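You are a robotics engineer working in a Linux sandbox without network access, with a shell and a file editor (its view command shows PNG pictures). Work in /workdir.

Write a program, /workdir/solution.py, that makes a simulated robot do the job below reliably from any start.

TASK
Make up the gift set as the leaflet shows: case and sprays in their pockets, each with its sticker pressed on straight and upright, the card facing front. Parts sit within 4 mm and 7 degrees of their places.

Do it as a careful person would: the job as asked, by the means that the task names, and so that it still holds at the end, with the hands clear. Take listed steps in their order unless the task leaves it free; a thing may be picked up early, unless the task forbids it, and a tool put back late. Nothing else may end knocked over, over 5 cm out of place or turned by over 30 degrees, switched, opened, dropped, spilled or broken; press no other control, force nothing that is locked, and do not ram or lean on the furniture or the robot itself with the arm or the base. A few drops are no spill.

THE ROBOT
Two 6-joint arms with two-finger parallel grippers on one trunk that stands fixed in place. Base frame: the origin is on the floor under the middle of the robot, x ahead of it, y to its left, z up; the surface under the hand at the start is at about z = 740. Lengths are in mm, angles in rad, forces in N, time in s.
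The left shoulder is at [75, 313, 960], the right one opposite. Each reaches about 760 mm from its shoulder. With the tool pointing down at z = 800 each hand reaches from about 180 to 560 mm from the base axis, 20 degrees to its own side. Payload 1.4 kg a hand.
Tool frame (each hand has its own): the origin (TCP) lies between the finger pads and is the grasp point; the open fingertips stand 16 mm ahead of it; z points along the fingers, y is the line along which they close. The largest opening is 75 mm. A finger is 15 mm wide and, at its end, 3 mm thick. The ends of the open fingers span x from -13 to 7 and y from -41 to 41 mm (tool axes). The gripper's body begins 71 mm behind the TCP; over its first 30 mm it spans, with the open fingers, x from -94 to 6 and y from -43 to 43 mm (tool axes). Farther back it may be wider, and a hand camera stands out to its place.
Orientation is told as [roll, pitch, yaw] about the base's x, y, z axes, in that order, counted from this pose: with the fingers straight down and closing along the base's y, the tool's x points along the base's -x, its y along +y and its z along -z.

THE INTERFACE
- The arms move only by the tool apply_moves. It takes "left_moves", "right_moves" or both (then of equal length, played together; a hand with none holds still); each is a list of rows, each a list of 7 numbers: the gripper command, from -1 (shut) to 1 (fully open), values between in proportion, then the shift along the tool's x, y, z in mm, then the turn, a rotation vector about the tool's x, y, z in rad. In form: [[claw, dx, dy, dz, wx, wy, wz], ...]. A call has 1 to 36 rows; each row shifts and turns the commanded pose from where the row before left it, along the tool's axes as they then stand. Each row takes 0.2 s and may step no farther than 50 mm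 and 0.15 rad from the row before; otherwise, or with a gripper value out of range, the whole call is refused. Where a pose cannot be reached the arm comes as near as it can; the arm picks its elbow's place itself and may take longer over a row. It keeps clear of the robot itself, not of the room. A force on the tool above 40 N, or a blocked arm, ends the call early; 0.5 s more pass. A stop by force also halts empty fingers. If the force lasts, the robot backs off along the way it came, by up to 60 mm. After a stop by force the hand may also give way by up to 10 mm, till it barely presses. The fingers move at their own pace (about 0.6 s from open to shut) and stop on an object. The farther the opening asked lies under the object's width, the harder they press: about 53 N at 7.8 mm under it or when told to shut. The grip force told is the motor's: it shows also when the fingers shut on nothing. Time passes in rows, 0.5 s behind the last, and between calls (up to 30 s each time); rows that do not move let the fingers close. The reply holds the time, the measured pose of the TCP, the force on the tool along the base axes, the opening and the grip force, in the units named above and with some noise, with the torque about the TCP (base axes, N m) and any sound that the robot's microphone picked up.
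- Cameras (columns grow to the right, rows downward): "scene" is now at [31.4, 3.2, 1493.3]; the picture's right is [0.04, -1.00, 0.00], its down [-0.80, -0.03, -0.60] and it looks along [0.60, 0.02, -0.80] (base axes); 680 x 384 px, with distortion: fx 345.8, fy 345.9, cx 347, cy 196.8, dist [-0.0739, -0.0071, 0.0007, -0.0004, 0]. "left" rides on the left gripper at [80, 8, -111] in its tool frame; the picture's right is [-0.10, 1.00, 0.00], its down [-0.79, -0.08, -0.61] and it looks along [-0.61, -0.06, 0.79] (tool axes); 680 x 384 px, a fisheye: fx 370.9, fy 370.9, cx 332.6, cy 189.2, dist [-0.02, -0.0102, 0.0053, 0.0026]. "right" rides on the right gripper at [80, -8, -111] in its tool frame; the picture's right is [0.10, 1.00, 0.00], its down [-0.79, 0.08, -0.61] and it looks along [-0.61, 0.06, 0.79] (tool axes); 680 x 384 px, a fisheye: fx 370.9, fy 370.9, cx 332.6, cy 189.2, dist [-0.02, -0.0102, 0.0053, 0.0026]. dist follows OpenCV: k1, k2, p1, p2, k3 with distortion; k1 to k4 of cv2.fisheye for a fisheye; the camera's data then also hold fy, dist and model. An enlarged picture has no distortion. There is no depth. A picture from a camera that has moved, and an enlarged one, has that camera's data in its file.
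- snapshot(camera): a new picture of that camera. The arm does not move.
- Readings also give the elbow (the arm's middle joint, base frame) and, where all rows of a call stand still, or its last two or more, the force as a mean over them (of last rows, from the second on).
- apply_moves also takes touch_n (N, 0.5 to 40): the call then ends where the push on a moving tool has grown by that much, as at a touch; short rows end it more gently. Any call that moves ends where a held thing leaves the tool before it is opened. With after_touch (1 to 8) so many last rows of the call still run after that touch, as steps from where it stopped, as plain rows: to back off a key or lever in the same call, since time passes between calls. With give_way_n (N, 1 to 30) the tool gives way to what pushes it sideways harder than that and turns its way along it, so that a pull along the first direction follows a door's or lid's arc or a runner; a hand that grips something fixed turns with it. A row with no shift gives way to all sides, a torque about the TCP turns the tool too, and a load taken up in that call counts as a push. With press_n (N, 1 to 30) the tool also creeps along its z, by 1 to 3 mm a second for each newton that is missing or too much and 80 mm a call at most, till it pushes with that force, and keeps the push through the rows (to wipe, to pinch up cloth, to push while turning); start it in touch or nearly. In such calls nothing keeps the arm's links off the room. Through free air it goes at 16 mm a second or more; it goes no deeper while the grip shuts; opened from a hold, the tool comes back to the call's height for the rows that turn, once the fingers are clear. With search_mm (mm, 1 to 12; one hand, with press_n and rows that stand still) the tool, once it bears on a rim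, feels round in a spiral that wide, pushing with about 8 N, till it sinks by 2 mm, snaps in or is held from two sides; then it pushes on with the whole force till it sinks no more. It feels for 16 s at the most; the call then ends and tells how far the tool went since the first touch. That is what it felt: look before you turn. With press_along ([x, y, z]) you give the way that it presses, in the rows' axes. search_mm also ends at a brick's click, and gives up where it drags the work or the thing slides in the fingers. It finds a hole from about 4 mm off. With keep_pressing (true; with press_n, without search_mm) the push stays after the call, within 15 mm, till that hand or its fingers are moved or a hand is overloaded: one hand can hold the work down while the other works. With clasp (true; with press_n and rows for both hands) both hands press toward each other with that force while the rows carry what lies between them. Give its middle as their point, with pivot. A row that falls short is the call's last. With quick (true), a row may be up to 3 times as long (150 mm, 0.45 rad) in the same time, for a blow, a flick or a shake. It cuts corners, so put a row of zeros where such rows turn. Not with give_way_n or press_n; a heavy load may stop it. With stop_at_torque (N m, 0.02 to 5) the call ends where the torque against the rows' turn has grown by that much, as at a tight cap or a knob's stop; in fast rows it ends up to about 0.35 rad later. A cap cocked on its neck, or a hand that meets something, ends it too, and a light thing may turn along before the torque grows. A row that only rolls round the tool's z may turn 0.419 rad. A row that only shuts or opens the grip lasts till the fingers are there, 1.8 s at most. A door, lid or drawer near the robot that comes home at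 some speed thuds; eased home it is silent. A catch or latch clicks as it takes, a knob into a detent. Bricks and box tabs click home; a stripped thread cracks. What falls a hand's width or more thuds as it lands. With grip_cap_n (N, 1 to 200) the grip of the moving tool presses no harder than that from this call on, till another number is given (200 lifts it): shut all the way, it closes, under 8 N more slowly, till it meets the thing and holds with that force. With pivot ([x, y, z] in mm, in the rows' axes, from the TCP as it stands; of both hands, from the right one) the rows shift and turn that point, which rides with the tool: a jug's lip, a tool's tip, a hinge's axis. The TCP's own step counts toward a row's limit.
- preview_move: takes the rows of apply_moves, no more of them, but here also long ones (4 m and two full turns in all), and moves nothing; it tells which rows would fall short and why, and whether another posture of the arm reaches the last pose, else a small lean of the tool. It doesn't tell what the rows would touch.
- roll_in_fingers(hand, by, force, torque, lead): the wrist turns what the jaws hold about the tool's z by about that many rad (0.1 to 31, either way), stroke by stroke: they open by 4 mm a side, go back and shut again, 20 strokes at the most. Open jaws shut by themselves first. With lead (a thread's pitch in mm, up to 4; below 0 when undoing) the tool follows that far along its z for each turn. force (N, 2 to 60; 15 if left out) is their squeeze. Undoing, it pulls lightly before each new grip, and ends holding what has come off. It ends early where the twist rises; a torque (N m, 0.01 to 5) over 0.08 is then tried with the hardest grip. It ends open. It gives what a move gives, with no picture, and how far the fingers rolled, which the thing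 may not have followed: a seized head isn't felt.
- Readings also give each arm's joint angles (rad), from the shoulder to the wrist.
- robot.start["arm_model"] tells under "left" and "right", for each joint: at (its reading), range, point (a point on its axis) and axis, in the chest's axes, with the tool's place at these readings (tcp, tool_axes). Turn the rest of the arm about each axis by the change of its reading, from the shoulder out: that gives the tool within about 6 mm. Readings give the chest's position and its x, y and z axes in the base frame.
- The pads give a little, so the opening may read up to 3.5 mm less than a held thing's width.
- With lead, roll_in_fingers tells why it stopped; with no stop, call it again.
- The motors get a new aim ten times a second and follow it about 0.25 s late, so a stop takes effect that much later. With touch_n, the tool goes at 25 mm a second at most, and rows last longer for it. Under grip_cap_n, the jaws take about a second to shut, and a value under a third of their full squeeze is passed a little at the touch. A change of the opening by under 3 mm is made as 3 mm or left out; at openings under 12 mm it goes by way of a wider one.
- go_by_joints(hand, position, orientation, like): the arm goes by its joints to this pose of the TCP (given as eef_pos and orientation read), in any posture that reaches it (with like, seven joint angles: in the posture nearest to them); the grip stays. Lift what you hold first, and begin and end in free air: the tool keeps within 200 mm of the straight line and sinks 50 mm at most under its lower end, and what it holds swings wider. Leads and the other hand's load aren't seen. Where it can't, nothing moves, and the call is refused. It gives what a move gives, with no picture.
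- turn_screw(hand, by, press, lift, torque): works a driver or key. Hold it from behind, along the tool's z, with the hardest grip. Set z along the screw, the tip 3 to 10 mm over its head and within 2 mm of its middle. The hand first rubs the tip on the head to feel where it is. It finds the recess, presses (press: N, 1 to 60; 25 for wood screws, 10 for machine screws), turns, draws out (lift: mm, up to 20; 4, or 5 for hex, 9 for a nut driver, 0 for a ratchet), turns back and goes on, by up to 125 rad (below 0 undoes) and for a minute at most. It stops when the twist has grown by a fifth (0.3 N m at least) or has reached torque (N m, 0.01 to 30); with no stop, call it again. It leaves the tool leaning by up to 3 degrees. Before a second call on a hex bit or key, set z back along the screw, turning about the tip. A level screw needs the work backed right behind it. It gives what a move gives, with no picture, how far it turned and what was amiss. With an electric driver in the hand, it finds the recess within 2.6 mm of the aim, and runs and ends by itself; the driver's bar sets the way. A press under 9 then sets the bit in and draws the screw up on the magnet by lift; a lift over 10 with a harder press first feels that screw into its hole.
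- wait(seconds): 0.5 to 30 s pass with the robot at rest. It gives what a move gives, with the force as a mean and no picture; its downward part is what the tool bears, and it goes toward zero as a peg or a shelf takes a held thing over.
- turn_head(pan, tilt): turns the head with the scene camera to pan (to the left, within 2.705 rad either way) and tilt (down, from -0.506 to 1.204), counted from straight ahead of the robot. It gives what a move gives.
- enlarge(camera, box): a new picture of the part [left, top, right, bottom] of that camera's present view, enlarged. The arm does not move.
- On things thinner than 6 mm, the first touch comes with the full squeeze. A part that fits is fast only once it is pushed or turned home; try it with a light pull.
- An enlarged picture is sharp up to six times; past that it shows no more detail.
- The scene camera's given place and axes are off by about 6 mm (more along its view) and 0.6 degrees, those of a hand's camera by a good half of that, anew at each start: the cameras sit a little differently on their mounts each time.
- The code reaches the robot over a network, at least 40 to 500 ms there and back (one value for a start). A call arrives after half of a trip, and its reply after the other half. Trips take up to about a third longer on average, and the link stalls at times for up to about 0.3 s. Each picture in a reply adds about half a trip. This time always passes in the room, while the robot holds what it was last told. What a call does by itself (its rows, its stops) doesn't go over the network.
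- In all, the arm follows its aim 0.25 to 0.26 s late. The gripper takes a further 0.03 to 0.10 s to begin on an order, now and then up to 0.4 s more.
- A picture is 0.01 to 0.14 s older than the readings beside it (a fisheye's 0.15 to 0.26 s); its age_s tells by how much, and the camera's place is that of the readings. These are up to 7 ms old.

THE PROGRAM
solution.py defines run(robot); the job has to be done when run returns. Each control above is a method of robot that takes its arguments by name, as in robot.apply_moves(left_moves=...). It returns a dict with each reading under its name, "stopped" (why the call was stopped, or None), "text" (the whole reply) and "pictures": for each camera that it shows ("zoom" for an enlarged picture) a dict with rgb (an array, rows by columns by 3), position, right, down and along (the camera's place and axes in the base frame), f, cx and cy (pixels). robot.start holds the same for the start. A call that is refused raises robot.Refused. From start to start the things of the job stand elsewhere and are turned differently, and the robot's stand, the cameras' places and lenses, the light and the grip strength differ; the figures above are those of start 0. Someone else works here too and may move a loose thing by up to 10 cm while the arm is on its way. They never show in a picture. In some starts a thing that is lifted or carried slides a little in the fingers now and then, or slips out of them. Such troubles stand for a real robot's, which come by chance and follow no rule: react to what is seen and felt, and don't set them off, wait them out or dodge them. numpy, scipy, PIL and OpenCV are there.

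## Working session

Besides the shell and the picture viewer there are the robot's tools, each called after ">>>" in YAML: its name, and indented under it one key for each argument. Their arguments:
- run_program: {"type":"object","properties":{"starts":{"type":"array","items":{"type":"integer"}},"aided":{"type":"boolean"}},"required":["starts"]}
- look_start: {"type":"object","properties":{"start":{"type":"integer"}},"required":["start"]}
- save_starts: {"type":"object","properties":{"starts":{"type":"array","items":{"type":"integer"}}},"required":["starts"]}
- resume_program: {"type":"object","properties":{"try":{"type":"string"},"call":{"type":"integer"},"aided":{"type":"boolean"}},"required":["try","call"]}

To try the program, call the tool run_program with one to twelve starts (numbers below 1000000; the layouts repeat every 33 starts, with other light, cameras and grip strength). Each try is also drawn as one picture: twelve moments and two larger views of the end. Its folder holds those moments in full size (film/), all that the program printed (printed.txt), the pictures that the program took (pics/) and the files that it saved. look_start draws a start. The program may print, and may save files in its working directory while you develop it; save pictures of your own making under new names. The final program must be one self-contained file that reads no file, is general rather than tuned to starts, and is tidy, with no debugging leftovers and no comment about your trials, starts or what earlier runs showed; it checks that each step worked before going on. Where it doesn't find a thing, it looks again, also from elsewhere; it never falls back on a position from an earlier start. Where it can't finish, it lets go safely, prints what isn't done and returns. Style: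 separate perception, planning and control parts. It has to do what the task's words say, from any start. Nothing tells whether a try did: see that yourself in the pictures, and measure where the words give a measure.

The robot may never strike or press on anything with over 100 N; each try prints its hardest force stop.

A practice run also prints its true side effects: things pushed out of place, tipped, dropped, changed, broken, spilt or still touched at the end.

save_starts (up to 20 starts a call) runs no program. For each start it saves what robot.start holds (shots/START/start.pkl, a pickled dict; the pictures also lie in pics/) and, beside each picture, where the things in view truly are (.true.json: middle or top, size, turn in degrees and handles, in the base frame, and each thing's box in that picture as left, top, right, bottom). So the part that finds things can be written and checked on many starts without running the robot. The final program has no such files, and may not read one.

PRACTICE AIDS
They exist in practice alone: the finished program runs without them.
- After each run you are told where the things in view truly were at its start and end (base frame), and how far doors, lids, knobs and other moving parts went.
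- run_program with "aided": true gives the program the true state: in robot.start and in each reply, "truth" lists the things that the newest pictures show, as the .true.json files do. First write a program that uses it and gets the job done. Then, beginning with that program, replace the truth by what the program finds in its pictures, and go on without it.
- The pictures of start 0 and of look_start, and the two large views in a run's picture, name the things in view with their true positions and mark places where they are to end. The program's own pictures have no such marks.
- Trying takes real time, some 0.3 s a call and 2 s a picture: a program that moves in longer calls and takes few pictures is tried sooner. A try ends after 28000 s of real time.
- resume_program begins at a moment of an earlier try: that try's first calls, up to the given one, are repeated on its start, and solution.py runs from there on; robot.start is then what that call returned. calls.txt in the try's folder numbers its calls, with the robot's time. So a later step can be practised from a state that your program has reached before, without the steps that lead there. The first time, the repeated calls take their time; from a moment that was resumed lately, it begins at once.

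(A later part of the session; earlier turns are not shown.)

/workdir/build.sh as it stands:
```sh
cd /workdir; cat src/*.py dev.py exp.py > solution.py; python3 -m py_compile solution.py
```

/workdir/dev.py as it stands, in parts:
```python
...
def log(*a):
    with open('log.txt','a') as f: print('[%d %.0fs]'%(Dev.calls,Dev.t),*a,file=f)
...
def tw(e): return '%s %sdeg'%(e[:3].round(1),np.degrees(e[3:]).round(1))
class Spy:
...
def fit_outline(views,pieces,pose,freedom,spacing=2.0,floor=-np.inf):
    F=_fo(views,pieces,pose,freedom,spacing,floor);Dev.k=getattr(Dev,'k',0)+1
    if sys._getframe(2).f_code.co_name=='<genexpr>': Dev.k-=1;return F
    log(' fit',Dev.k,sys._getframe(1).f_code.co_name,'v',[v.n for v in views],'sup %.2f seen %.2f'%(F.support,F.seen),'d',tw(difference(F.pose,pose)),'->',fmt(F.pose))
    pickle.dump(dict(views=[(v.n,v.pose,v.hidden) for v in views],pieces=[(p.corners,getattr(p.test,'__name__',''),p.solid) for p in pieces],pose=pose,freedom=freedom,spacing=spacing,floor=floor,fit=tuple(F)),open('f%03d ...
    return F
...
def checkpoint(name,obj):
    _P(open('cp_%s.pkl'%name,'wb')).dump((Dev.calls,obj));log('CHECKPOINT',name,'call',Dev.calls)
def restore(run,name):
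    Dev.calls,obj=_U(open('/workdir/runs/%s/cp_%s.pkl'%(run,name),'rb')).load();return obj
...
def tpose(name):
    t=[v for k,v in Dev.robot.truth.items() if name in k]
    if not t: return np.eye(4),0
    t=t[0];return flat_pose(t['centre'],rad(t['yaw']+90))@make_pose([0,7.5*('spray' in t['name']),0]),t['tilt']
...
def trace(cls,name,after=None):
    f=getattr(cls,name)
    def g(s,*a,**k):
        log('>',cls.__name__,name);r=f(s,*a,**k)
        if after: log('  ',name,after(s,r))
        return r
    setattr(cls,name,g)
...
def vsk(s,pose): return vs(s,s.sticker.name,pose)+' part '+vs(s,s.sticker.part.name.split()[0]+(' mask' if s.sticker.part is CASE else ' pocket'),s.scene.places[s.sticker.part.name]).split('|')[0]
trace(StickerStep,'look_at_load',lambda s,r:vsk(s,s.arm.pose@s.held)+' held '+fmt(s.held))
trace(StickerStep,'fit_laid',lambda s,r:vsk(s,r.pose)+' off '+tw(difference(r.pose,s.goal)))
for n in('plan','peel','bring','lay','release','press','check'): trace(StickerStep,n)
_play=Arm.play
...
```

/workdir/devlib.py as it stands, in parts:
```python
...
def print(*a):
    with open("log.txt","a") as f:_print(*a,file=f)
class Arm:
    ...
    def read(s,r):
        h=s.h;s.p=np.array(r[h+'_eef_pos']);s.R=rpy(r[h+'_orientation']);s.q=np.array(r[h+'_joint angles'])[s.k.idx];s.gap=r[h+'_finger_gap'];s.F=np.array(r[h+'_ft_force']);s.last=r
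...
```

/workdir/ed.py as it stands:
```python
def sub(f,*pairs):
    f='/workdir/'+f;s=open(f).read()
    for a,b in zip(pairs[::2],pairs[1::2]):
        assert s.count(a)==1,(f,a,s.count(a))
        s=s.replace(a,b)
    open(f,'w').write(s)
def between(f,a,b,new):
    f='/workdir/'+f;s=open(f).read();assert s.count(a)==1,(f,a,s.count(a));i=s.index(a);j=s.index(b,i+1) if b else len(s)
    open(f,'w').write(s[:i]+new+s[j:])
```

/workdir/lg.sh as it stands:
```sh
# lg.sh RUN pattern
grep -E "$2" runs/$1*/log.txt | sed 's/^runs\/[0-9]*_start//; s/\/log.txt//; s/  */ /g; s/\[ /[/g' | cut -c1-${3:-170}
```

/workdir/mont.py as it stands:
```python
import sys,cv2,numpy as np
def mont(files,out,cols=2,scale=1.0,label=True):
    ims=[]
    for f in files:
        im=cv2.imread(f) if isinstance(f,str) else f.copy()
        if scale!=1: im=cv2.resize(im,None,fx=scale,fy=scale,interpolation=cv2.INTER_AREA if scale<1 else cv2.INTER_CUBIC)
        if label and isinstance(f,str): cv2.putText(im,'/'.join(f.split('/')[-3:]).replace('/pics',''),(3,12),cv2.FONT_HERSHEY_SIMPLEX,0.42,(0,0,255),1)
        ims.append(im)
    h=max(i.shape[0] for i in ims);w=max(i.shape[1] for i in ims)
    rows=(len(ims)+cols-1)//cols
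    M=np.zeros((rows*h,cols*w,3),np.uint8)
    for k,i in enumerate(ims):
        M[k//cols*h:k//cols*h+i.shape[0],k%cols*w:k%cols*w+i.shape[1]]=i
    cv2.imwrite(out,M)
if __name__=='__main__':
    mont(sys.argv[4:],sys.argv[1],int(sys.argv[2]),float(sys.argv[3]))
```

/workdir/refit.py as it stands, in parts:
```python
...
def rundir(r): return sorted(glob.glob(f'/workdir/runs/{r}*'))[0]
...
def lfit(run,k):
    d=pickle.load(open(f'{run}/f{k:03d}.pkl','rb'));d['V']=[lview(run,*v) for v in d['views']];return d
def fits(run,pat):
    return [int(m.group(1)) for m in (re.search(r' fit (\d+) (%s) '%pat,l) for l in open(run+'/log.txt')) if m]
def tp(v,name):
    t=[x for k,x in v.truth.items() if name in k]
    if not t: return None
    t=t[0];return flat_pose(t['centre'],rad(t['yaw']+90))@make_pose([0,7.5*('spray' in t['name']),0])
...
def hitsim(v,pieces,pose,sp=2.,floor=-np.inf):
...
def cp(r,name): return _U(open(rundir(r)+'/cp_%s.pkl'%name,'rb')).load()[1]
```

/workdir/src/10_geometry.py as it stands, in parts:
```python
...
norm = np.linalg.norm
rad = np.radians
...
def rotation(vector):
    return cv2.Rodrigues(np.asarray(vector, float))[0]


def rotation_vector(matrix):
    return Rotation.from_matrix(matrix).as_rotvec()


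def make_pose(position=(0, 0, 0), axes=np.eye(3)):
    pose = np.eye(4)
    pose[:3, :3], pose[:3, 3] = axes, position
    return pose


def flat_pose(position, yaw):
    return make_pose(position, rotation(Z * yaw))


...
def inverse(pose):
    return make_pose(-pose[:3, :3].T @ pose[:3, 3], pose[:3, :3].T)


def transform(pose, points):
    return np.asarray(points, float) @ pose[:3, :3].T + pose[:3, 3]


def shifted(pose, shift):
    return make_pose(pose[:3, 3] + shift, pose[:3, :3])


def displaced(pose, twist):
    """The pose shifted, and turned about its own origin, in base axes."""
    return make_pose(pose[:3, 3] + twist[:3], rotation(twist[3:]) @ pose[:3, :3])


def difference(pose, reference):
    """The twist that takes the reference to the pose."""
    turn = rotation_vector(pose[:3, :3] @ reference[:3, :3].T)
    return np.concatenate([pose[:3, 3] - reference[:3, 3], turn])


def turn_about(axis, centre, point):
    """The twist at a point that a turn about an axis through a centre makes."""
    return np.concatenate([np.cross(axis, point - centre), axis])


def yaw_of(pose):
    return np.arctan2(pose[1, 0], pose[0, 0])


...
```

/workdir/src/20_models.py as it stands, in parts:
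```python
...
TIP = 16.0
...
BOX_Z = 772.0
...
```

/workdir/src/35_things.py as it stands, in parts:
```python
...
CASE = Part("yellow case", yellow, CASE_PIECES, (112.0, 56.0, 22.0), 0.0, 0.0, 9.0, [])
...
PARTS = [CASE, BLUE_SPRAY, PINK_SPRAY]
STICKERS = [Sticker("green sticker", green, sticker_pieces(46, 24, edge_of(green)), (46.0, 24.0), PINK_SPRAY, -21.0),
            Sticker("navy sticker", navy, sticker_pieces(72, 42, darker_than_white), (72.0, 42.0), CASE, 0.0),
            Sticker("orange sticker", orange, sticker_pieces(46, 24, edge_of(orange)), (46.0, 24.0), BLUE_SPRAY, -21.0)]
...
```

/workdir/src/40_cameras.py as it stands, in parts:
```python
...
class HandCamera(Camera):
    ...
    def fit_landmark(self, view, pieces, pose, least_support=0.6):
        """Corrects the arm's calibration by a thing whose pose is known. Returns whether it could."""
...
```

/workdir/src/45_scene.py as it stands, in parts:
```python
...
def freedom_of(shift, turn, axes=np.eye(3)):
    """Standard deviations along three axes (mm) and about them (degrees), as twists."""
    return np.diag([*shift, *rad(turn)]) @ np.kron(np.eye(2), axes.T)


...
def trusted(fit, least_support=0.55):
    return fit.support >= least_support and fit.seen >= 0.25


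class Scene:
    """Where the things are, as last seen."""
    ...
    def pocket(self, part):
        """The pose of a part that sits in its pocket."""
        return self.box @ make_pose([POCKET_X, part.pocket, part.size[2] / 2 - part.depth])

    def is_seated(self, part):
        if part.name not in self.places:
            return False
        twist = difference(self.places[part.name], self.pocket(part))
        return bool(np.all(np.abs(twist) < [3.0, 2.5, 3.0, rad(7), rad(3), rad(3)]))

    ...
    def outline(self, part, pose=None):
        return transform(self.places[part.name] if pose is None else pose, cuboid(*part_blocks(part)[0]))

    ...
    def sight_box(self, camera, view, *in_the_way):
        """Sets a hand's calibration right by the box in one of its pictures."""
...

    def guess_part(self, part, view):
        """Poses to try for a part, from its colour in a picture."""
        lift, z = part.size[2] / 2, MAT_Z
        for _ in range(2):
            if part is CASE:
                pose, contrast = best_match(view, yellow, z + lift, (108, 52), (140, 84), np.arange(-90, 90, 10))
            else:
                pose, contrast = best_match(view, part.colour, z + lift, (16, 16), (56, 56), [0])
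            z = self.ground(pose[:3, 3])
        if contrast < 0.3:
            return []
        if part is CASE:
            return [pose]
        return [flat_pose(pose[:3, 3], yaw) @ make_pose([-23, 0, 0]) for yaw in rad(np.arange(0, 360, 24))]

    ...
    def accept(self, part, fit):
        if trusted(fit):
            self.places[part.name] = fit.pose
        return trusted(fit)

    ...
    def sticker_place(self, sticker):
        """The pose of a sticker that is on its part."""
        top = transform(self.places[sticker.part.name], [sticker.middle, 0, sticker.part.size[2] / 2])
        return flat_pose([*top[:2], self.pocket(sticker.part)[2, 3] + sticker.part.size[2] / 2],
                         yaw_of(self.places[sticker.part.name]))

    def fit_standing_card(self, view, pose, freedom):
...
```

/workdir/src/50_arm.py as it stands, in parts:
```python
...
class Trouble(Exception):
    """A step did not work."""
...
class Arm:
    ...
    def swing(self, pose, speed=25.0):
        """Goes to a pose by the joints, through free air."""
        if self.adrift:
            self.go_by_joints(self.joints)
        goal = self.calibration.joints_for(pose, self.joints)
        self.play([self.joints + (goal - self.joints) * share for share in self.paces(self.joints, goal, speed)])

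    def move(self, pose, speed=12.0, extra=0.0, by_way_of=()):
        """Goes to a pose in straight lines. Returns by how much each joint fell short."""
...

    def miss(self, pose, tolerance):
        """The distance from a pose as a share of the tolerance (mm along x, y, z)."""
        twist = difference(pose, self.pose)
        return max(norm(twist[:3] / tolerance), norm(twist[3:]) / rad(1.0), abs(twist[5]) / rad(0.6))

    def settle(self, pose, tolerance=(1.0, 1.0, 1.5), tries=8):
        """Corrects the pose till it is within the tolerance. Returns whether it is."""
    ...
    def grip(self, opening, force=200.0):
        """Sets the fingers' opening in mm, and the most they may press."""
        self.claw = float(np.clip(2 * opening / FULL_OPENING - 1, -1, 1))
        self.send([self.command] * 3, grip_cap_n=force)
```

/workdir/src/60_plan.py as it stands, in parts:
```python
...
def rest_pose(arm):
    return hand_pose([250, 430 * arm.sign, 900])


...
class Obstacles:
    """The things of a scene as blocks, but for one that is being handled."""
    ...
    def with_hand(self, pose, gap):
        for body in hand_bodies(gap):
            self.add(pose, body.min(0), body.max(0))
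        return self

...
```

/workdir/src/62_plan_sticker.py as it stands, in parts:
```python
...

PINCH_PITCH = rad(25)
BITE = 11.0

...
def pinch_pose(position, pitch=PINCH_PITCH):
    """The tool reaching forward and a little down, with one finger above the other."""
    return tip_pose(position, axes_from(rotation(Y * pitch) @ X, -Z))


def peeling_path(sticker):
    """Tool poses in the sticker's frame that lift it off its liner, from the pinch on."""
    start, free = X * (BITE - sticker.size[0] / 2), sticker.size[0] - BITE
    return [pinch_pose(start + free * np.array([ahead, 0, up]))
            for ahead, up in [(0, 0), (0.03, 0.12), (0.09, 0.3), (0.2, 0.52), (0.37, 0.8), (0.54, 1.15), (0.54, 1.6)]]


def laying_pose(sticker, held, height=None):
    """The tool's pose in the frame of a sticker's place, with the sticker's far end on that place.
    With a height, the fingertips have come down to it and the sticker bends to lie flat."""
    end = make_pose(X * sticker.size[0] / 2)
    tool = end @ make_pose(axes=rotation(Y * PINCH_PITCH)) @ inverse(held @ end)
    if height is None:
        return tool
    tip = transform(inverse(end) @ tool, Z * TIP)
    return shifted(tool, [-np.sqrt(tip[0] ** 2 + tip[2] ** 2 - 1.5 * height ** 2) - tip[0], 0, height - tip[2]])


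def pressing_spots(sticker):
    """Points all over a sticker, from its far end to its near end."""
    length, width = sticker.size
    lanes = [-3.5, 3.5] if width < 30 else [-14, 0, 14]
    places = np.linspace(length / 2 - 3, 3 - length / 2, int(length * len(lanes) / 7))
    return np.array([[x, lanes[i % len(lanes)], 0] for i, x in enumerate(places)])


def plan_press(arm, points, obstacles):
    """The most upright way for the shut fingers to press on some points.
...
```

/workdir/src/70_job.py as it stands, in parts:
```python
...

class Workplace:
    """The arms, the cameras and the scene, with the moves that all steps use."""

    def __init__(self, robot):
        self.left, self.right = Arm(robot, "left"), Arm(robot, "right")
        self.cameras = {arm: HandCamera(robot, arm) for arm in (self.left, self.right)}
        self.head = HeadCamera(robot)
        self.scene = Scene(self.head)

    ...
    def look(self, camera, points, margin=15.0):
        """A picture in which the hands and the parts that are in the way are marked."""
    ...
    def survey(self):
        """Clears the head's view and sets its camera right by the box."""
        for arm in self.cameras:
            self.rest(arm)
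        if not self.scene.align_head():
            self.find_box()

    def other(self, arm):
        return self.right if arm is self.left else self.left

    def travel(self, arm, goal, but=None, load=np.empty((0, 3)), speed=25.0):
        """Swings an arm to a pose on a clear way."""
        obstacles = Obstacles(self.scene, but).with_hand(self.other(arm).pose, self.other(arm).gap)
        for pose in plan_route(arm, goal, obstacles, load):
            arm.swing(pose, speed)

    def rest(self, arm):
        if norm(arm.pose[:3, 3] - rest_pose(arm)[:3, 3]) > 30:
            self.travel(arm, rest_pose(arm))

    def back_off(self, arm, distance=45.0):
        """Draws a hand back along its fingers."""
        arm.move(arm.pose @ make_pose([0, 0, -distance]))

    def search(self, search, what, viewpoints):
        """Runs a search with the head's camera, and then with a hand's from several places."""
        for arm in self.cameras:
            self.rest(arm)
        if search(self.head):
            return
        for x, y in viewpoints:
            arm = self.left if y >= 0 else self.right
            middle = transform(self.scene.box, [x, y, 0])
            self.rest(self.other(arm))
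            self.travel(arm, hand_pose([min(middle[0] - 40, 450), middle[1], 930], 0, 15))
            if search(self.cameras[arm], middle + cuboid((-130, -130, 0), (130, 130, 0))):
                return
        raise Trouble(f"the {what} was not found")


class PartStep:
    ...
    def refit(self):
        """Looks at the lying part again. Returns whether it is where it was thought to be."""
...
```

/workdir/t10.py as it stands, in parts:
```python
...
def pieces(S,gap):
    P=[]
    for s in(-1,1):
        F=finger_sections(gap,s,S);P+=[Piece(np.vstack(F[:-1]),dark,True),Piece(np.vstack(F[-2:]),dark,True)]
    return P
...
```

View /workdir/pics/a.png

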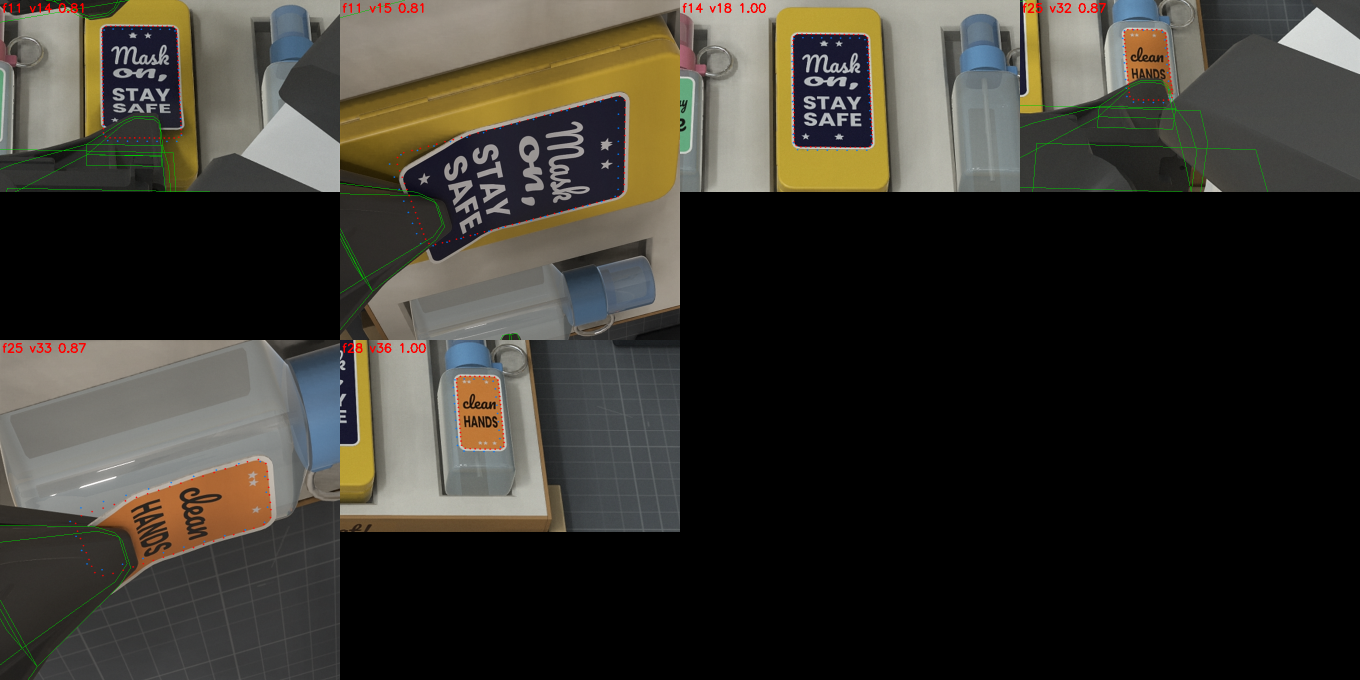

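```bash
cd /workdir && cat > t23.py <<'EOF'
exec(open('/workdir/refit.py').read())
W=cp('027_start1','parts');S=W.scene;ims=[]
for r in('028','030','031'):
    run=rundir(r)
    for k in fits(run,'align_head'):
        d=lfit(run,k);v=d['V'][0];v.hidden=[];v.pose=S.box@inverse(d['fit'][0])@v.pose;out=[]
        for p,n in zip(PARTS,('yellow mask','blue pocket','pink pocket')):
            F=fit_outline([v],p.pieces,S.pocket(p),freedom_of((2,1.5,.3),(.5,.3,1.5)),floor=BOX_Z+1)
            B=tp(v,'gift box');out.append('%.2f %s true %s'%(F.support,(inverse(S.box)@F.pose)[:2,3],(inverse(B)@tp(v,n))[:2,3] if B is not None else ''))
        print(r,k,' | '.join(out))
    im=v.raw
    for p in PARTS:
        v.raw=hitsim(v,p.pieces,fit_outline([v],p.pieces,S.pocket(p),freedom_of((2,1.5,.3),(.5,.3,1.5)),floor=BOX_Z+1).pose,floor=BOX_Z+1)
    ims.append(v.raw)
mont(ims[1:],'pics/a.png',2,1.)
EOF
python t23.py
```

```text
028 1 0.96 [-11.5  -0.7] true  | 0.92 [-10.8 -81.8] true  | 0.92 [-11.7  81.9] true 
028 13 0.97 [-11.4  -0.8] true [-11.  -1.] | 0.93 [-10.9 -81.8] true [-10.9 -81.5] | 0.95 [-12.4  82.2] true [-13.   82.5]
028 15 0.97 [-11.4  -0.7] true [-11.  -1.] | 0.91 [-11.  -81.7] true [-10.9 -81.5] | 0.94 [-12.4  82.3] true [-13.   82.5]
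030 1 0.96 [-11.5  -0.7] true  | 0.90 [-10.8 -81.9] true  | 0.96 [-11.8  81.9] true 
030 13 0.97 [-11.5  -0.8] true [-12.  -1.] | 0.87 [-10.8 -82. ] true [-10.9 -81.5] | 0.95 [-10.7  82.3] true [-10.9  82.5]
030 15 0.97 [-11.5  -0.8] true [-12.  -1.] | 0.90 [-10.9 -81.9] true [-10.9 -81.5] | 0.96 [-10.7  82.3] true [-10.9  82.5]
031 1 0.97 [-11.5  -0.8] true  | 0.86 [-10.8 -82. ] true  | 0.95 [-10.6  82.3] true 
031 13 0.97 [-11.2  -0.7] true [-11.  -1.] | 0.92 [-10.9 -82. ] true [-10.9 -82.5] | 0.95 [-10.8  82.3] true [-10.9  82.5]
031 15 0.97 [-11.1  -0.6] true [-11.  -1.] | 0.91 [-10.9 -81.9] true [-10.9 -82.5] | 0.93 [-10.7  82.2] true [-10.9  82.5]
031 27 0.97 [-11.1  -0.8] true [-11.  -1.] | 0.93 [-10.7 -82.6] true [-11.  -82.5] | 0.94 [-10.7  82.3] true [-11.   82.5]
```

View /workdir/pics/a.png

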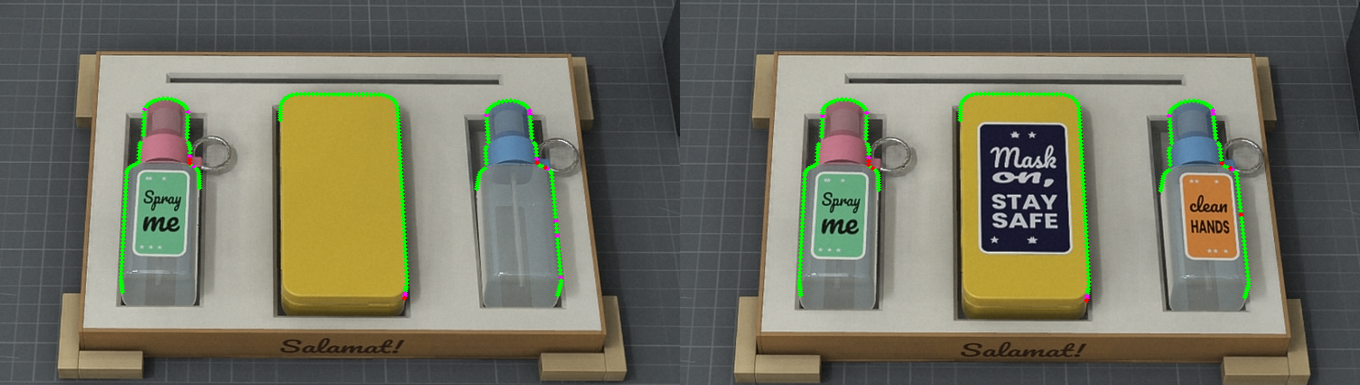

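```bash
cd /workdir && python - <<'EOF'
from ed import *
sub('src/45_scene.py','''    def guess_part(self''','''    def confirm_seated(self, part):
        """Looks with the head's camera whether a part sits in its pocket, and where exactly."""
        view = self.head.look(self.outline(part, self.pocket(part)), 20)
        fit = fit_outline([view], part.pieces, self.pocket(part), freedom_of((2, 1.5, 0.3), (0.5, 0.3, 1.5)), floor=BOX_Z + 1)
        return self.accept(part, fit) and self.is_seated(part)

    def guess_part(self''',
'''        top = transform(self.places[sticker.part.name], [sticker.middle, 0, sticker.part.size[2] / 2])
        return flat_pose([*top[:2], self.pocket(sticker.part)[2, 3] + sticker.part.size[2] / 2],
                         yaw_of(self.places[sticker.part.name]))
''','''        part = self.places[sticker.part.name]
        return flat_pose(part[:3, 3], yaw_of(part)) @ make_pose([sticker.middle, 0, sticker.part.size[2] / 2])

    def fit_laid_sticker(self, sticker, views):
        """By how much a sticker on its part is off its place, or None if it is not seen there."""
        place = self.sticker_place(sticker)
        for spread in (1.0, 3.0):
            fit = fit_outline(views, sticker.pieces, place, freedom_of((3 * spread, 3 * spread, 0.5), (0.5, 1, 4 * spread)), 1.0)
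            if trusted(fit, 0.5):
                return difference(fit.pose, place) * [1, 1, 0, 0, 0, 1]
        return None
''')
sub('src/62_plan_sticker.py','''def laying_pose(sticker, held, height=None):
    """The tool's pose in the frame of a sticker's place, with the sticker's far end on that place.
    With a height, the fingertips have come down to it and the sticker bends to lie flat."""
    end = make_pose(X * sticker.size[0] / 2)
    tool = end @ make_pose(axes=rotation(Y * PINCH_PITCH)) @ inverse(held @ end)
    if height is None:
        return tool
    tip = transform(inverse(end) @ tool, Z * TIP)
    return shifted(tool, [-np.sqrt(tip[0] ** 2 + tip[2] ** 2 - 1.5 * height ** 2) - tip[0], 0, height - tip[2]])
''','''def laying_path(sticker, held):
    """Tool poses in the frame of a sticker's place that set its far end down,
    and then bend the rest down as far as the lower finger allows."""
    end = make_pose(X * sticker.size[0] / 2)
    tool = end @ make_pose(axes=rotation(Y * PINCH_PITCH)) @ inverse(held @ end)
    x, _, z = transform(inverse(end) @ tool, Z * TIP)
    return [tool] + [shifted(tool, [-np.sqrt(x ** 2 + z ** 2 - 1.5 * height ** 2) - x, 0, height - z])
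                     for height in (0.6 * z, 0.25 * z)]
''')
EOF
cat > src/75_sticker.py <<'EOF'


class StickerStep:
    """Peels a sticker and lays it on its part with the right hand, pins it with the left, and presses it on."""

    def __init__(self, workplace, sticker):
        self.workplace, self.sticker, self.scene = workplace, sticker, workplace.scene
        self.arm, self.helper = workplace.right, workplace.left
        self.length = sticker.size[0]
        self.held = self.goal = self.pin = None

    def do(self):
        attempt(self.fetch, self.recover, 3)
        attempt(self.lay, self.lift, 3)
        self.release()
        attempt(self.press, self.workplace.draw_back, 2)
        self.check()

    def fetch(self):
        self.workplace.survey()
        self.workplace.search(partial(self.scene.search_sticker, self.sticker), self.sticker.name, [(30, -260), (30, -360)])
        self.plan()
        self.peel()
        self.bring()

    def plan(self):
        part = self.sticker.part
        if not self.scene.confirm_seated(part):
            raise Trouble(f"the {part.name} is not in its pocket")
        self.goal = self.scene.sticker_place(self.sticker)
        self.held = inverse(pinch_pose(X * (BITE - self.length / 2), 0.0))
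        obstacles = Obstacles(self.scene, part).with_hand(self.path()[-1], 10)
        self.pin = plan_press(self.helper, self.pinning_spots(), obstacles)[1]
        if self.pin is None:
            raise Trouble(f"the left hand does not reach the {part.name}")

    def path(self):
        return [self.goal @ pose for pose in laying_path(self.sticker, self.held)]

    def hovering(self, height):
        return shifted(self.path()[0], Z * height)

    def pinning_spots(self):
        return transform(self.goal, [[self.length / 2 - 6, 0, 0], [BITE + 3 + self.length * 0.4 - self.length / 2, 0, 0]])

    def peel(self):
        """Pinches the end that stands out over the peel block, and lifts the sticker off."""
        place, camera = self.scene.places[self.sticker.name], self.workplace.cameras[self.arm]
        path = [place @ pose for pose in peeling_path(self.sticker)]
        self.workplace.travel(self.arm, shifted(path[0], [-45, 0, 25]))
        self.arm.grip(20)
        for pose in (shifted(path[0], [-22, 0, 2]), shifted(path[0], [-8, 0, 0]), path[0]):
            view = camera.look(transform(place, self.sticker.pieces[0].corners), 15)
            if not camera.fit_landmark(view, self.sticker.pieces, place):
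                raise Trouble(f"the {self.sticker.name} is no longer where it was")
            self.arm.move(pose, 7.0)
        self.arm.settle(path[0], (1.5, 1.5, 1.5), 4)
        self.arm.grip(0)
        tip = transform(inverse(place) @ self.arm.pose, Z * TIP)
        self.held = inverse(pinch_pose([*tip[:2], 0], 0.0))
        self.arm.move(path[-1], 4.0, by_way_of=path[1:-1])

    def bring(self):
        """Holds the sticker above its place, with the left hand's camera on it."""
        self.workplace.travel(self.arm, self.hovering(30), load=transform(self.held, self.sticker.pieces[0].corners), speed=20.0)
        self.workplace.sight_box(self.arm)
        self.workplace.travel(self.helper, shifted(self.pin, self.pinning_spots()[1]) @ make_pose([-8, 0, -80]))
        self.helper.grip(0)
        self.workplace.sight_box(self.helper)
        self.look_at_load()

    def recover(self):
        self.workplace.draw_back()

    def views(self, pose):
        corners = transform(pose, self.sticker.pieces[0].corners)
        return [self.workplace.look(camera, corners) for camera in (self.workplace.head, self.workplace.cameras[self.helper])]

    def look_at_load(self):
        """Finds how the sticker stands in the fingers."""
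        pose = self.arm.pose @ self.held
        views, tip = self.views(pose), transform(self.arm.pose, Z * TIP)
        for spread in (1.0, 3.0):
            freedom = [*freedom_of((2 * spread, 2 * spread, 1), (1, 0, 3 * spread), pose[:3, :3]),
                       turn_about(pose[:3, 1] * rad(3 * spread), tip, pose[:3, 3])]
            fit = fit_outline(views, self.sticker.pieces, pose, freedom, 1.0)
            if trusted(fit, 0.5):
                self.held = inverse(self.arm.pose) @ fit.pose
                return
        raise Trouble(f"the {self.sticker.name} is not seen in the fingers")

    def lay(self):
        """Lays the sticker lightly on its part, and sets it right there."""
        self.arm.move(self.hovering(8), 6.0)
        self.workplace.sight_box(self.arm)
        self.look_at_load()
        self.arm.move(self.hovering(4), 4.0)
        self.arm.settle(self.hovering(4), (1.2, 1.2, 2.0), 4)
        path = self.path()
        self.arm.move(path[-1], 3.0, by_way_of=path[:-1])
        for tolerance in (1.0, 1.2, 1.5, 1.8, 2.2):
            off = self.scene.fit_laid_sticker(self.sticker, self.views(self.goal))
            if off is None:
                break
            if norm(off[:2]) < tolerance and abs(off[5]) < rad(2 * tolerance):
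                return
            right = displaced(self.arm.pose, -turn_about(Z * off[5], self.goal[:3, 3], self.arm.pose[:3, 3]) - off * [1, 1, 0, 0, 0, 0])
            right[2, 3] = path[-1][2, 3]
            self.arm.settle(right, (0.6, 0.6, 2.5), 3)
        raise Trouble(f"the {self.sticker.name} does not lie straight")

    def lift(self):
        self.arm.move(self.hovering(12), 3.0, by_way_of=[self.hovering(0)])

    def dab(self, arm, tool, point):
        """Presses on a point, and stays there. Returns whether the fingers met it."""
        height = max(arm.pose[2, 3], tool[2, 3] + point[2] + 7)
        way = [make_pose([*pose[:2, 3], height], tool[:3, :3]) for pose in (arm.pose, shifted(tool, point))]
        arm.move(shifted(tool, point - Z * 15), 7.0, by_way_of=way)
        return arm.miss(shifted(tool, point), (7.0, 7.0, 4.0), 3.0) < 1

    def release(self):
        """Pins the sticker down and draws the right fingers off it."""
        spots = self.pinning_spots()
        self.helper.move(shifted(self.pin, spots[0] + Z * 8), 10.0)
        self.helper.settle(shifted(self.pin, spots[0] + Z * 8), (3.0, 3.0, 4.0), 3)
        for spot in spots:
            self.dab(self.helper, self.pin, spot)
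        self.arm.grip(6)
        back = -self.goal[:3, 0]
        self.arm.move(shifted(self.arm.pose, back * 30 + Z * 2), 3.0)
        clear = shifted(self.arm.pose, back * 25 + Z * 20)
        self.arm.move(self.scene.box @ pinch_pose([-80, -230, 100], rad(45)), 20.0, by_way_of=[clear])
        self.helper.move(shifted(self.helper.pose, Z * 25), 7.0)

    def press(self):
        """Presses the sticker on all over, with the hand that can do it more upright."""
        spots = transform(self.goal, pressing_spots(self.sticker))
        plans = {arm: plan_press(arm, spots[[0, 1, -2, -1]], Obstacles(self.scene, self.sticker.part))
                 for arm in (self.helper, self.arm)}
        arm = min(plans, key=lambda arm: plans[arm][0])
        tool = plans[arm][1]
        self.workplace.rest(self.workplace.other(arm))
        self.workplace.travel(arm, shifted(tool, spots[0] + Z * 45))
        self.workplace.sight_box(arm)
        arm.grip(0)
        arm.move(shifted(tool, spots[0] + Z * 8))
        missed = sum(not (self.dab(arm, tool, spot) or self.dab(arm, tool, spot)) for spot in spots)
        arm.move(shifted(arm.pose, Z * 30), 8.0)
        if missed > 1:
            raise Trouble(f"the {self.sticker.name} is not pressed on all over")

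    def check(self):
        self.workplace.survey()
        off = None
        if self.scene.confirm_seated(self.sticker.part):
            view = self.workplace.head.look(transform(self.goal, self.sticker.pieces[0].corners), 20)
            off = self.scene.fit_laid_sticker(self.sticker, [view])
        if off is None or norm(off[:2]) > 4 or abs(off[5]) > rad(7):
            raise Trouble(f"the {self.sticker.name} is not straight on the {self.sticker.part.name}")
EOF
python - <<'EOF'
from ed import *
sub('src/50_arm.py','''    def miss(self, pose, tolerance):
        """The distance from a pose as a share of the tolerance (mm along x, y, z)."""
        twist = difference(pose, self.pose)
        return max(norm(twist[:3] / tolerance), norm(twist[3:]) / rad(1.0), abs(twist[5]) / rad(0.6))
''','''    def miss(self, pose, tolerance, degrees=1.0):
        """The distance from a pose as a share of the tolerance (mm along x, y, z, and an angle)."""
        twist = difference(pose, self.pose)
        return max(norm(twist[:3] / tolerance), norm(twist[3:]) / rad(degrees), abs(twist[5]) / rad(0.6 * degrees))
''')
sub('src/70_job.py','''class Workplace:''','''def attempt(action, recovery, tries):
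    """Does something, and after a trouble recovers and does it again."""
    for left in reversed(range(tries)):
        try:
            return action()
        except Trouble:
            if not left:
                raise
            recovery()


class Workplace:''','''    def search(self, search''','''    def draw_back(self):
        """Draws both hands away from the work."""
        for arm in (self.right, self.left):
            if norm(arm.pose[:3, 3] - rest_pose(arm)[:3, 3]) > 30:
                self.back_off(arm, 30)

    def search(self, search''')
sub('dev.py',"trace(StickerStep,'fit_laid',lambda s,r:vsk(s,r.pose)+' off '+tw(difference(r.pose,s.goal)))",
'''_fls=Scene.fit_laid_sticker
def _fls2(s,st,views):
    r=_fls(s,st,views);T,tilt=tpose(st.name);P=tpose(st.part.name.split()[0]+(' mask' if st.part is CASE else ' pocket'))[0]
    log('   LAID',st.name,'off',r is not None and tw(r),'TRUE off',(inverse(P)@T)[:3,3].round(1)-[st.middle,0,st.part.size[2]/2],'yaw %.0f tilt'%np.degrees(yaw_of(inverse(P)@T)),tilt);return r
Scene.fit_laid_sticker=_fls2''')
EOF
cat > exp.py <<'EOF'
def run(robot):
    robot=Spy(robot);W=restore('027_start2','parts')
    for p in STICKERS:
        try: StickerStep(W,p).do()
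        except Trouble as e: print('FAILED',e);break
        checkpoint(p.name.split()[0],W)
EOF
sh build.sh
```

```text
(no output)
```

>>> resume_program:
  try: "027_start2"
  call: 125
  aided: true

```text
start 2: the program ran to its end; ended at 538 s after 202 calls; force stops 0; side effects: none; picture: runs/032_start2/film.png
truly, at the start (base frame, mm): yellow mask case middle [490.0, 242.0, 759.0], turned -88.0 degrees; pink pocket spray middle [517.0, 426.0, 765.0], turned -17.0 degrees; blue pocket spray middle [496.0, 319.0, 765.0], turned -86.0 degrees; navy sticker middle [556.0, -210.0, 814.0], turned -90.0 degrees; green sticker middle [543.0, -270.0, 814.0], turned -90.0 degrees; orange sticker middle [543.0, -150.0, 814.0], turned -90.0 degrees; yellow greeting card middle [628.0, 340.0, 811.0], turned -90.0 degrees; pen pot middle [-15.0, 680.0, 799.0], turned 180.0 degrees; sticker peel block middle [572.0, -210.0, 781.0], turned -90.0 degrees
truly, at the end (base frame, mm): yellow mask case middle [490.0, 53.0, 774.0], turned -90.0 degrees; pink pocket spray middle [490.0, 129.0, 777.0], turned -90.0 degrees; blue pocket spray middle [490.0, -37.0, 777.0], turned -90.0 degrees; navy sticker middle [491.0, 55.0, 785.0], turned -89.0 degrees; green sticker middle [469.0, 137.0, 794.0], turned -90.0 degrees; orange sticker middle [470.0, -29.0, 794.0], turned -91.0 degrees; yellow greeting card middle [627.0, 340.0, 811.0], turned -90.0 degrees; pen pot middle [-15.0, 680.0, 799.0], turned 180.0 degrees; sticker peel block middle [571.0, -210.0, 781.0], turned -90.0 degrees
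```

```bash
cd /workdir && sh lg.sh 032 'LAID|TEXT|SHORT|TROUB|CHECK|sup 0.[0-7]' 200; grep -c dab runs/032_start2/moves.txt; grep -E ' (lay|settle) ' runs/032_start2/moves.txt | sed 's/  */ /g; s/gap.*//' | cut -c1-100
```

```text
[155 206s] LAID green sticker off [-0.1 -0.2 0. ] [0. 0. -0.3]deg TRUE off [1. 0.5 4. ] yaw 0 tilt 4
[186 271s] LAID green sticker off [0.2 0.6 0. ] [0. -0. -0.]deg TRUE off [1. 0.5 0. ] yaw 0 tilt 0
[186 271s] CHECKPOINT green call 186
[216 313s] LAID navy sticker off [0.7 2.8 0. ] [0. 0. -0.1]deg TRUE off [2. 3. 6.] yaw 0 tilt 2
[221 316s] fit 29 fit_laid_sticker v [37, 38] sup 0.79 seen 0.87 d [0.6 0.5 1.2] [0.7 0.5 0.4]deg -> [486.4 57.3 786.2] rpy[0.7 0.5 0.6]
[221 316s] LAID navy sticker off [0.6 0.5 0. ] [0. 0. 0.4]deg TRUE off [2. 2. 5.] yaw 1 tilt 3
[268 434s] LAID navy sticker off [0.8 2. 0. ] [0. -0. 0.7]deg TRUE off [1. 2. 0.] yaw 1 tilt 0
[268 434s] CHECKPOINT navy call 268
[297 470s] LAID orange sticker off [0.3 0.6 0. ] [0. 0. -0.4]deg TRUE off [2. 0.5 4. ] yaw -1 tilt 3
[327 537s] LAID orange sticker off [0.6 0.3 0. ] [-0. -0. -0.6]deg TRUE off [1. 0.5 0. ] yaw -1 tilt 0
[327 537s] CHECKPOINT orange call 327
62
148 r lay to [441.3 134.6 823.4] len 22.6 err [-0.1 0.2 1.2] [ 0.1 0. -0. ]deg F [0.8 0. 1.4] 
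152 r lay to [440.9 135.8 819. ] len 5.4 err [-0.2 0.4 -1. ] [-0.2 -0.2 0.1]deg F [-2.8 -5.6 1.9] 
153 r lay to [438.1 135.7 804.2] len 14.0 err [-0.3 0.1 -0.9] [ 0.4 0.1 -0.2]deg F [-1.6 -8.3 3.4] 
157 l settle to [480.7 138.3 818. ] len 4.2 err [-0.4 1.6 -1.8] [0.3 0.2 0.1]deg F [-0.9 0.4 -2.7] 
199 r settle to [ 512.8 -209.7 821. ] len 2.1 err [-0.2 0.5 -0.2] [ 0.3 -0.1 -0. ]deg F [ 1.9 1.6 -2
209 r lay to [450.5 55.2 824.9] len 22.1 err [-1.1 -1.2 -1.2] [-0.2 -0.1 0.2]deg F [-0.2 -0.9 2.4] 
213 r lay to [450.3 54.8 820.4] len 3.2 err [-0.9 -0.4 0.1] [-0. -0. 0.1]deg F [-1.2 -3.9 1. ] 
214 r lay to [445.3 54.8 797.3] len 23.4 err [0.2 2.3 0.1] [ 0.8 -0. 0.3]deg F [-1.8 -3. 2.1] 
217 r settle to [444.9 54.3 797.3] len 2.9 err [-0.7 1. 0.4] [ 0.1 -0.1 0.3]deg F [ 3.3 7.6 -4.1] 
218 r settle to [444.9 54.3 797.3] len 1.3 err [-0.7 0.8 -0.2] [0.3 0. 0.2]deg F [-4.3 -6.8 3.4] 
219 r settle to [444.9 54.3 797.3] len 1.1 err [-0.2 0.9 0.2] [ 0.3 -0. 0.2]deg F [-3.2 -2.8 1.4] 
290 r lay to [440.4 -24.8 822.9] len 21.1 err [-1.3 -1.6 -2.7] [-0.4 0.2 0.1]deg F [ 0.3 -0.7 1.5] 
294 r lay to [440.4 -24.3 819.1] len 2.8 err [-0.2 0.2 -1.7] [-0. -0. -0.]deg F [-2.1 -3.4 1.7] 
295 r lay to [437.6 -24.3 804.2] len 13.5 err [-0.2 1.1 -0.4] [ 0.6 -0.2 0.2]deg F [0.5 0.3 1.7] 
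```

```bash
cd /workdir && python - <<'EOF'
from ed import *
between('src/62_plan_sticker.py','def laying_path','def pressing_spots','''def offered_pose(sticker, height):
    """A sticker's pose in the frame of its place when it is held nearly flat, with its far end at a height."""
    end = X * sticker.size[0] / 2
    return make_pose(end + Z * height, rotation(Y * LAYING_PITCH)) @ make_pose(-end)


def pinning_spots(sticker):
    """Where to pin a sticker down while its near end is still held."""
    return np.outer([0.38, 0.1], X * sticker.size[0])


''')
sub('src/62_plan_sticker.py','PINCH_PITCH = rad(25)\n','PINCH_PITCH, LAYING_PITCH = rad(25), rad(10)\n')
between('src/75_sticker.py','    def path(self)','    def peel','''    def hovering(self, height):
        return self.goal @ offered_pose(self.sticker, height) @ inverse(self.held)

    def pinning_spots(self):
        return transform(self.goal, pinning_spots(self.sticker))

''')
between('src/75_sticker.py','    def lay(self)','    def dab','''    def line_up(self):
        """Holds the sticker over its place, as low as it can be without touching."""
        self.arm.move(self.hovering(10), 6.0)
        self.look_at_load()
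        for tolerance in (1.0, 1.2, 1.5, 2.0, 2.5):
            self.arm.settle(self.hovering(3), (0.8, 0.8, 1.2), 5)
            self.look_at_load()
            off = difference(self.arm.pose @ self.held, self.goal @ offered_pose(self.sticker, 3))
            if norm(off[:3] / [1, 1, 2]) < tolerance and abs(off[5]) < rad(1.5 * tolerance):
                return
        raise Trouble(f"the {self.sticker.name} does not come over its place")

    def lift(self):
        self.arm.move(shifted(self.arm.pose, Z * 15), 3.0)

''')
sub('src/75_sticker.py','attempt(self.lay, self.lift, 3)','attempt(self.line_up, self.lift, 3)','self.path()[-1], 10','self.hovering(3), 10')
sub('dev.py',"'bring','lay',","'bring','line_up',")
EOF
sed -i "s/027_start2/027_start5/" exp.py; sh build.sh
```

```text
(no output)
```

>>> resume_program:
  try: "027_start5"
  call: 143
  aided: true

```text
start 5: the program ran to its end; ended at 403 s after 100 calls; force stops 0; side effects: gift sticker navy is still touched; picture: runs/033_start5/film.png
truly, at the start (base frame, mm): yellow mask case middle [490.0, 142.0, 759.0], turned -88.0 degrees; pink pocket spray middle [503.0, 337.0, 765.0], turned 28.0 degrees; blue pocket spray middle [496.0, 219.0, 765.0], turned -86.0 degrees; navy sticker middle [556.0, -310.0, 814.0], turned -90.0 degrees; green sticker middle [543.0, -370.0, 814.0], turned -90.0 degrees; orange sticker middle [543.0, -250.0, 814.0], turned -90.0 degrees; yellow greeting card middle [628.0, 240.0, 811.0], turned -90.0 degrees; pen pot middle [-15.0, 580.0, 799.0], turned 180.0 degrees; sticker peel block middle [572.0, -310.0, 781.0], turned -90.0 degrees
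truly, at the end (base frame, mm): yellow mask case middle [490.0, -46.0, 774.0], turned -90.0 degrees; pink pocket spray middle [490.0, 30.0, 777.0], turned -90.0 degrees; blue pocket spray middle [489.0, -135.0, 777.0], turned -91.0 degrees; navy sticker middle [490.0, -46.0, 789.0], turned -90.0 degrees; green sticker middle [467.0, 37.0, 794.0], turned -90.0 degrees; orange sticker middle [542.0, -250.0, 814.0], turned -90.0 degrees; yellow greeting card middle [626.0, 240.0, 811.0], turned -90.0 degrees; gift box middle [501.0, -45.0, 760.0], turned -90.0 degrees; gift set board middle [545.0, -45.0, 753.0], turned -90.0 degrees; sticker peel block middle [571.0, -310.0, 781.0], turned -90.0 degrees; gift set leaflet middle [811.0, -62.0, 873.0], turned -89.0 degrees
FAILED the right arm was stopped: it cannot go there
```

```bash
cd /workdir && sh lg.sh 033 'LAID|TEXT|SHORT|TROUB|CHECK|sup 0.[0-7]|at_load TRUE' 150; grep -c dab runs/033_start5/moves.txt; grep -E ' r (line_up|settle) ' runs/033_start5/moves.txt | sed 's/  */ /g; s/gap.*//' | cut -c1-100
```

```text
[160 251s] fit 7 fit_landmark v [8] sup 0.73 seen 0.36 d [-4.7 5.3 -0.5] [1.3 -0.4 -0.3]deg -> [506.2 -33.2 771.5] rpy[1.3 -0.4 -0. ]
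[166 259s] look_at_load TRUE [-25. 79. 53.] yaw 0 tilt 11 | believed [-25.7 78.7 52.2] rpy[-1.8 8. 0.9] part TRUE [-13. 82.5 5. ] yaw 0 tilt 0 held [-
[169 263s] look_at_load TRUE [-33. 82. 35.] yaw 0 tilt 13 | believed [-33.9 82. 33.6] rpy[-0.8 8.1 0.7] part TRUE [-13. 82.5 5. ] yaw 0 tilt 0 held [-
[173 266s] look_at_load TRUE [-32. 83. 32.] yaw -1 tilt 15 | believed [-32.7 82.3 30.2] rpy[0. 9.7 0.1] part TRUE [-13. 82.5 5. ] yaw 0 tilt 0 held [-
[178 271s] look_at_load TRUE [-33. 83. 31.] yaw -1 tilt 15 | believed [-33.2 83.1 28.8] rpy[-0.2 9.7 0.2] part TRUE [-13. 82.5 5. ] yaw 0 tilt 0 held 
[209 342s] LAID green sticker off [-1.9 -1.4 0. ] [0. -0. 0.]deg TRUE off [-1. -0.5 0. ] yaw 0 tilt 0
[209 342s] CHECKPOINT green call 209
[226 375s] fit 23 fit_landmark v [29] sup 0.79 seen 0.42 d [-0.5 1.5 1.7] [0.9 -0.3 -0.1]deg -> [510.4 -37. 773.7] rpy[0.9 -0.3 0.2]
[232 383s] look_at_load TRUE [-8. 0. 43.] yaw 1 tilt 14 | believed [-7.3 -0.5 44. ] rpy[-0.7 13.1 1.3] part TRUE [-12. 0. 2.] yaw 0 tilt 0 held [-1. 1
[235 387s] look_at_load TRUE [-10. 0. 27.] yaw 0 tilt 12 | believed [-9.4 -0.7 27.5] rpy[-0.1 10.2 0.2] part TRUE [-12. 0. 2.] yaw 0 tilt 0 held [-0.1
[238 389s] look_at_load TRUE [-10. 0. 22.] yaw 0 tilt 11 | believed [-9.8 -0.5 21.8] rpy[-0.1 9.9 0.2] part TRUE [-12. 0. 2.] yaw 0 tilt 0 held [-0.5 
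[243 402s] TEXT ["right hand out of reach, approached as far as the arm can: row 7 (row 7: the arm would meet the robot's body; short by 3.0 mm and 0.
[243 402s] TROUBLE the right arm was stopped: it cannot go there
17
167 r line_up to [448.2 40.5 815.8] len 17.6 err [-0.2 0.1 -0.8] [ 0. -0. 0.2]deg F [-0.9 -4. 2.7] 
170 r settle to [448.8 41.5 811.3] len 3.9 err [ 0. -1. -2.1] [-0.1 0. 0.1]deg F [-0.3 -0.8 -1.7] 
171 r settle to [448.8 41.5 811.3] len 2.3 err [ 0.3 -0.3 0.7] [ 0.2 0.1 -0.1]deg F [ 0.5 -1.1 0.5] 
174 r settle to [448.4 41.6 810.9] len 1.3 err [0.9 0.1 1.5] [ 0.2 -0.4 -0. ]deg F [-1.7 -3.5 1.7] 
175 r settle to [448.4 41.6 810.9] len 1.7 err [ 0.1 -0.9 -1.4] [-0.2 0.4 -0.3]deg F [ 0.9 2.9 -3.4]
176 r settle to [448.4 41.6 810.9] len 1.7 err [0.5 0.2 0.2] [-0.1 0. -0.1]deg F [ 1.5 2.9 -0.6] 
222 r settle to [ 528.6 -304.3 820.9] len 1.8 err [-1. -0.8 -0.5] [ 0. 0.1 -0.5]deg F [ 3.5 -1.2 -6.
233 r line_up to [456.8 -39.6 808.3] len 17.5 err [ 0.9 0.8 -0.7] [-0.1 -0. 0.1]deg F [-0.6 -1.9 3.3
236 r settle to [456.4 -38.8 802.2] len 5.5 err [ 0.6 -0.2 -0.5] [-0.1 0.2 0. ]deg F [-2.3 -2.2 5.4]
```

```bash
cd /workdir && cat > exp.py <<'EOF'
def run(robot):
    import re
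    robot=Spy(robot);W=restore('027_start5','parts');R=W.right;W.rest(R);R.swing(pinch_pose([450,-200,900],rad(40)))
    for y in(-140,-90,-45,5,55,137):
        out=[]
        for th in(10,15,20,25,35):
            poses=[pinch_pose([480-10*k,y,797],rad(th)) for k in range(16)];c=R.command;rows=[]
            for p in poses:
                st=inverse(c)@p;c=p;rows.append([0,*st[:3,3].round(1).tolist(),*rotation_vector(st[:3,:3]).round(3).tolist()])
            t=robot._r.preview_move(right_moves=rows)['text'];m=re.search(r'rows? (\d+)',t)
            out.append('%d:%s'%(th,480-10*(int(m.group(1))-1) if m else '-'))
            if y==-45 and th==10: print(t[:600])
        print(y,*out)
EOF
sh build.sh
```

```text
(no output)
```

>>> resume_program:
  try: "027_start5"
  call: 143

```text
start 5: the program ran to its end; ended at 234 s after 32 calls; force stops 0; side effects: none; picture: runs/034_start5/film.png
truly, at the start (base frame, mm): yellow mask case middle [490.0, 142.0, 759.0], turned -88.0 degrees; pink pocket spray middle [503.0, 337.0, 765.0], turned 28.0 degrees; blue pocket spray middle [496.0, 219.0, 765.0], turned -86.0 degrees; navy sticker middle [556.0, -310.0, 814.0], turned -90.0 degrees; green sticker middle [543.0, -370.0, 814.0], turned -90.0 degrees; orange sticker middle [543.0, -250.0, 814.0], turned -90.0 degrees; yellow greeting card middle [628.0, 240.0, 811.0], turned -90.0 degrees; pen pot middle [-15.0, 580.0, 799.0], turned 180.0 degrees; sticker peel block middle [572.0, -310.0, 781.0], turned -90.0 degrees
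truly, at the end (base frame, mm): yellow mask case middle [489.0, -45.0, 774.0], turned -90.0 degrees; pink pocket spray middle [487.0, 30.0, 777.0], turned -90.0 degrees; blue pocket spray middle [488.0, -134.0, 777.0], turned -91.0 degrees; navy sticker middle [556.0, -310.0, 814.0], turned -90.0 degrees; green sticker middle [543.0, -370.0, 814.0], turned -90.0 degrees; orange sticker middle [543.0, -250.0, 814.0], turned -90.0 degrees; yellow greeting card middle [627.0, 240.0, 811.0], turned -90.0 degrees; sticker peel block middle [572.0, -310.0, 781.0], turned -90.0 degrees; gift box middle [500.0, -45.0, 760.0], turned -90.0 degrees; gift set board middle [545.0, -45.0, 753.0], turned -90.0 degrees; pen pot middle [-15.0, 580.0, 799.0], turned 180.0 degrees; gift set leaflet middle [811.0, -62.0, 873.0], turned -89.0 degrees; marker pen middle [-70.0, 710.0, 759.0], turned -172.0 degrees
-140 10:480 15:430 20:400 25:350 35:-
-90 10:430 15:420 20:360 25:350 35:-
right hand would fall short: row 7, 8, 9, 10, 11, 12, 13, 14, 15, 16 (row 7: the arm would meet the robot's body; short by 8.0 mm and 0.0 rad; no clear posture reaches the last pose from here; it does with the tool turned by [-0.07, 0.367, -0.367] rad about the base axes)
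-45 10:420 15:410 20:360 25:350 35:-
5 10:410 15:400 20:360 25:350 35:-
55 10:410 15:390 20:360 25:350 35:-
137 10:410 15:380 20:360 25:350 35:-
```

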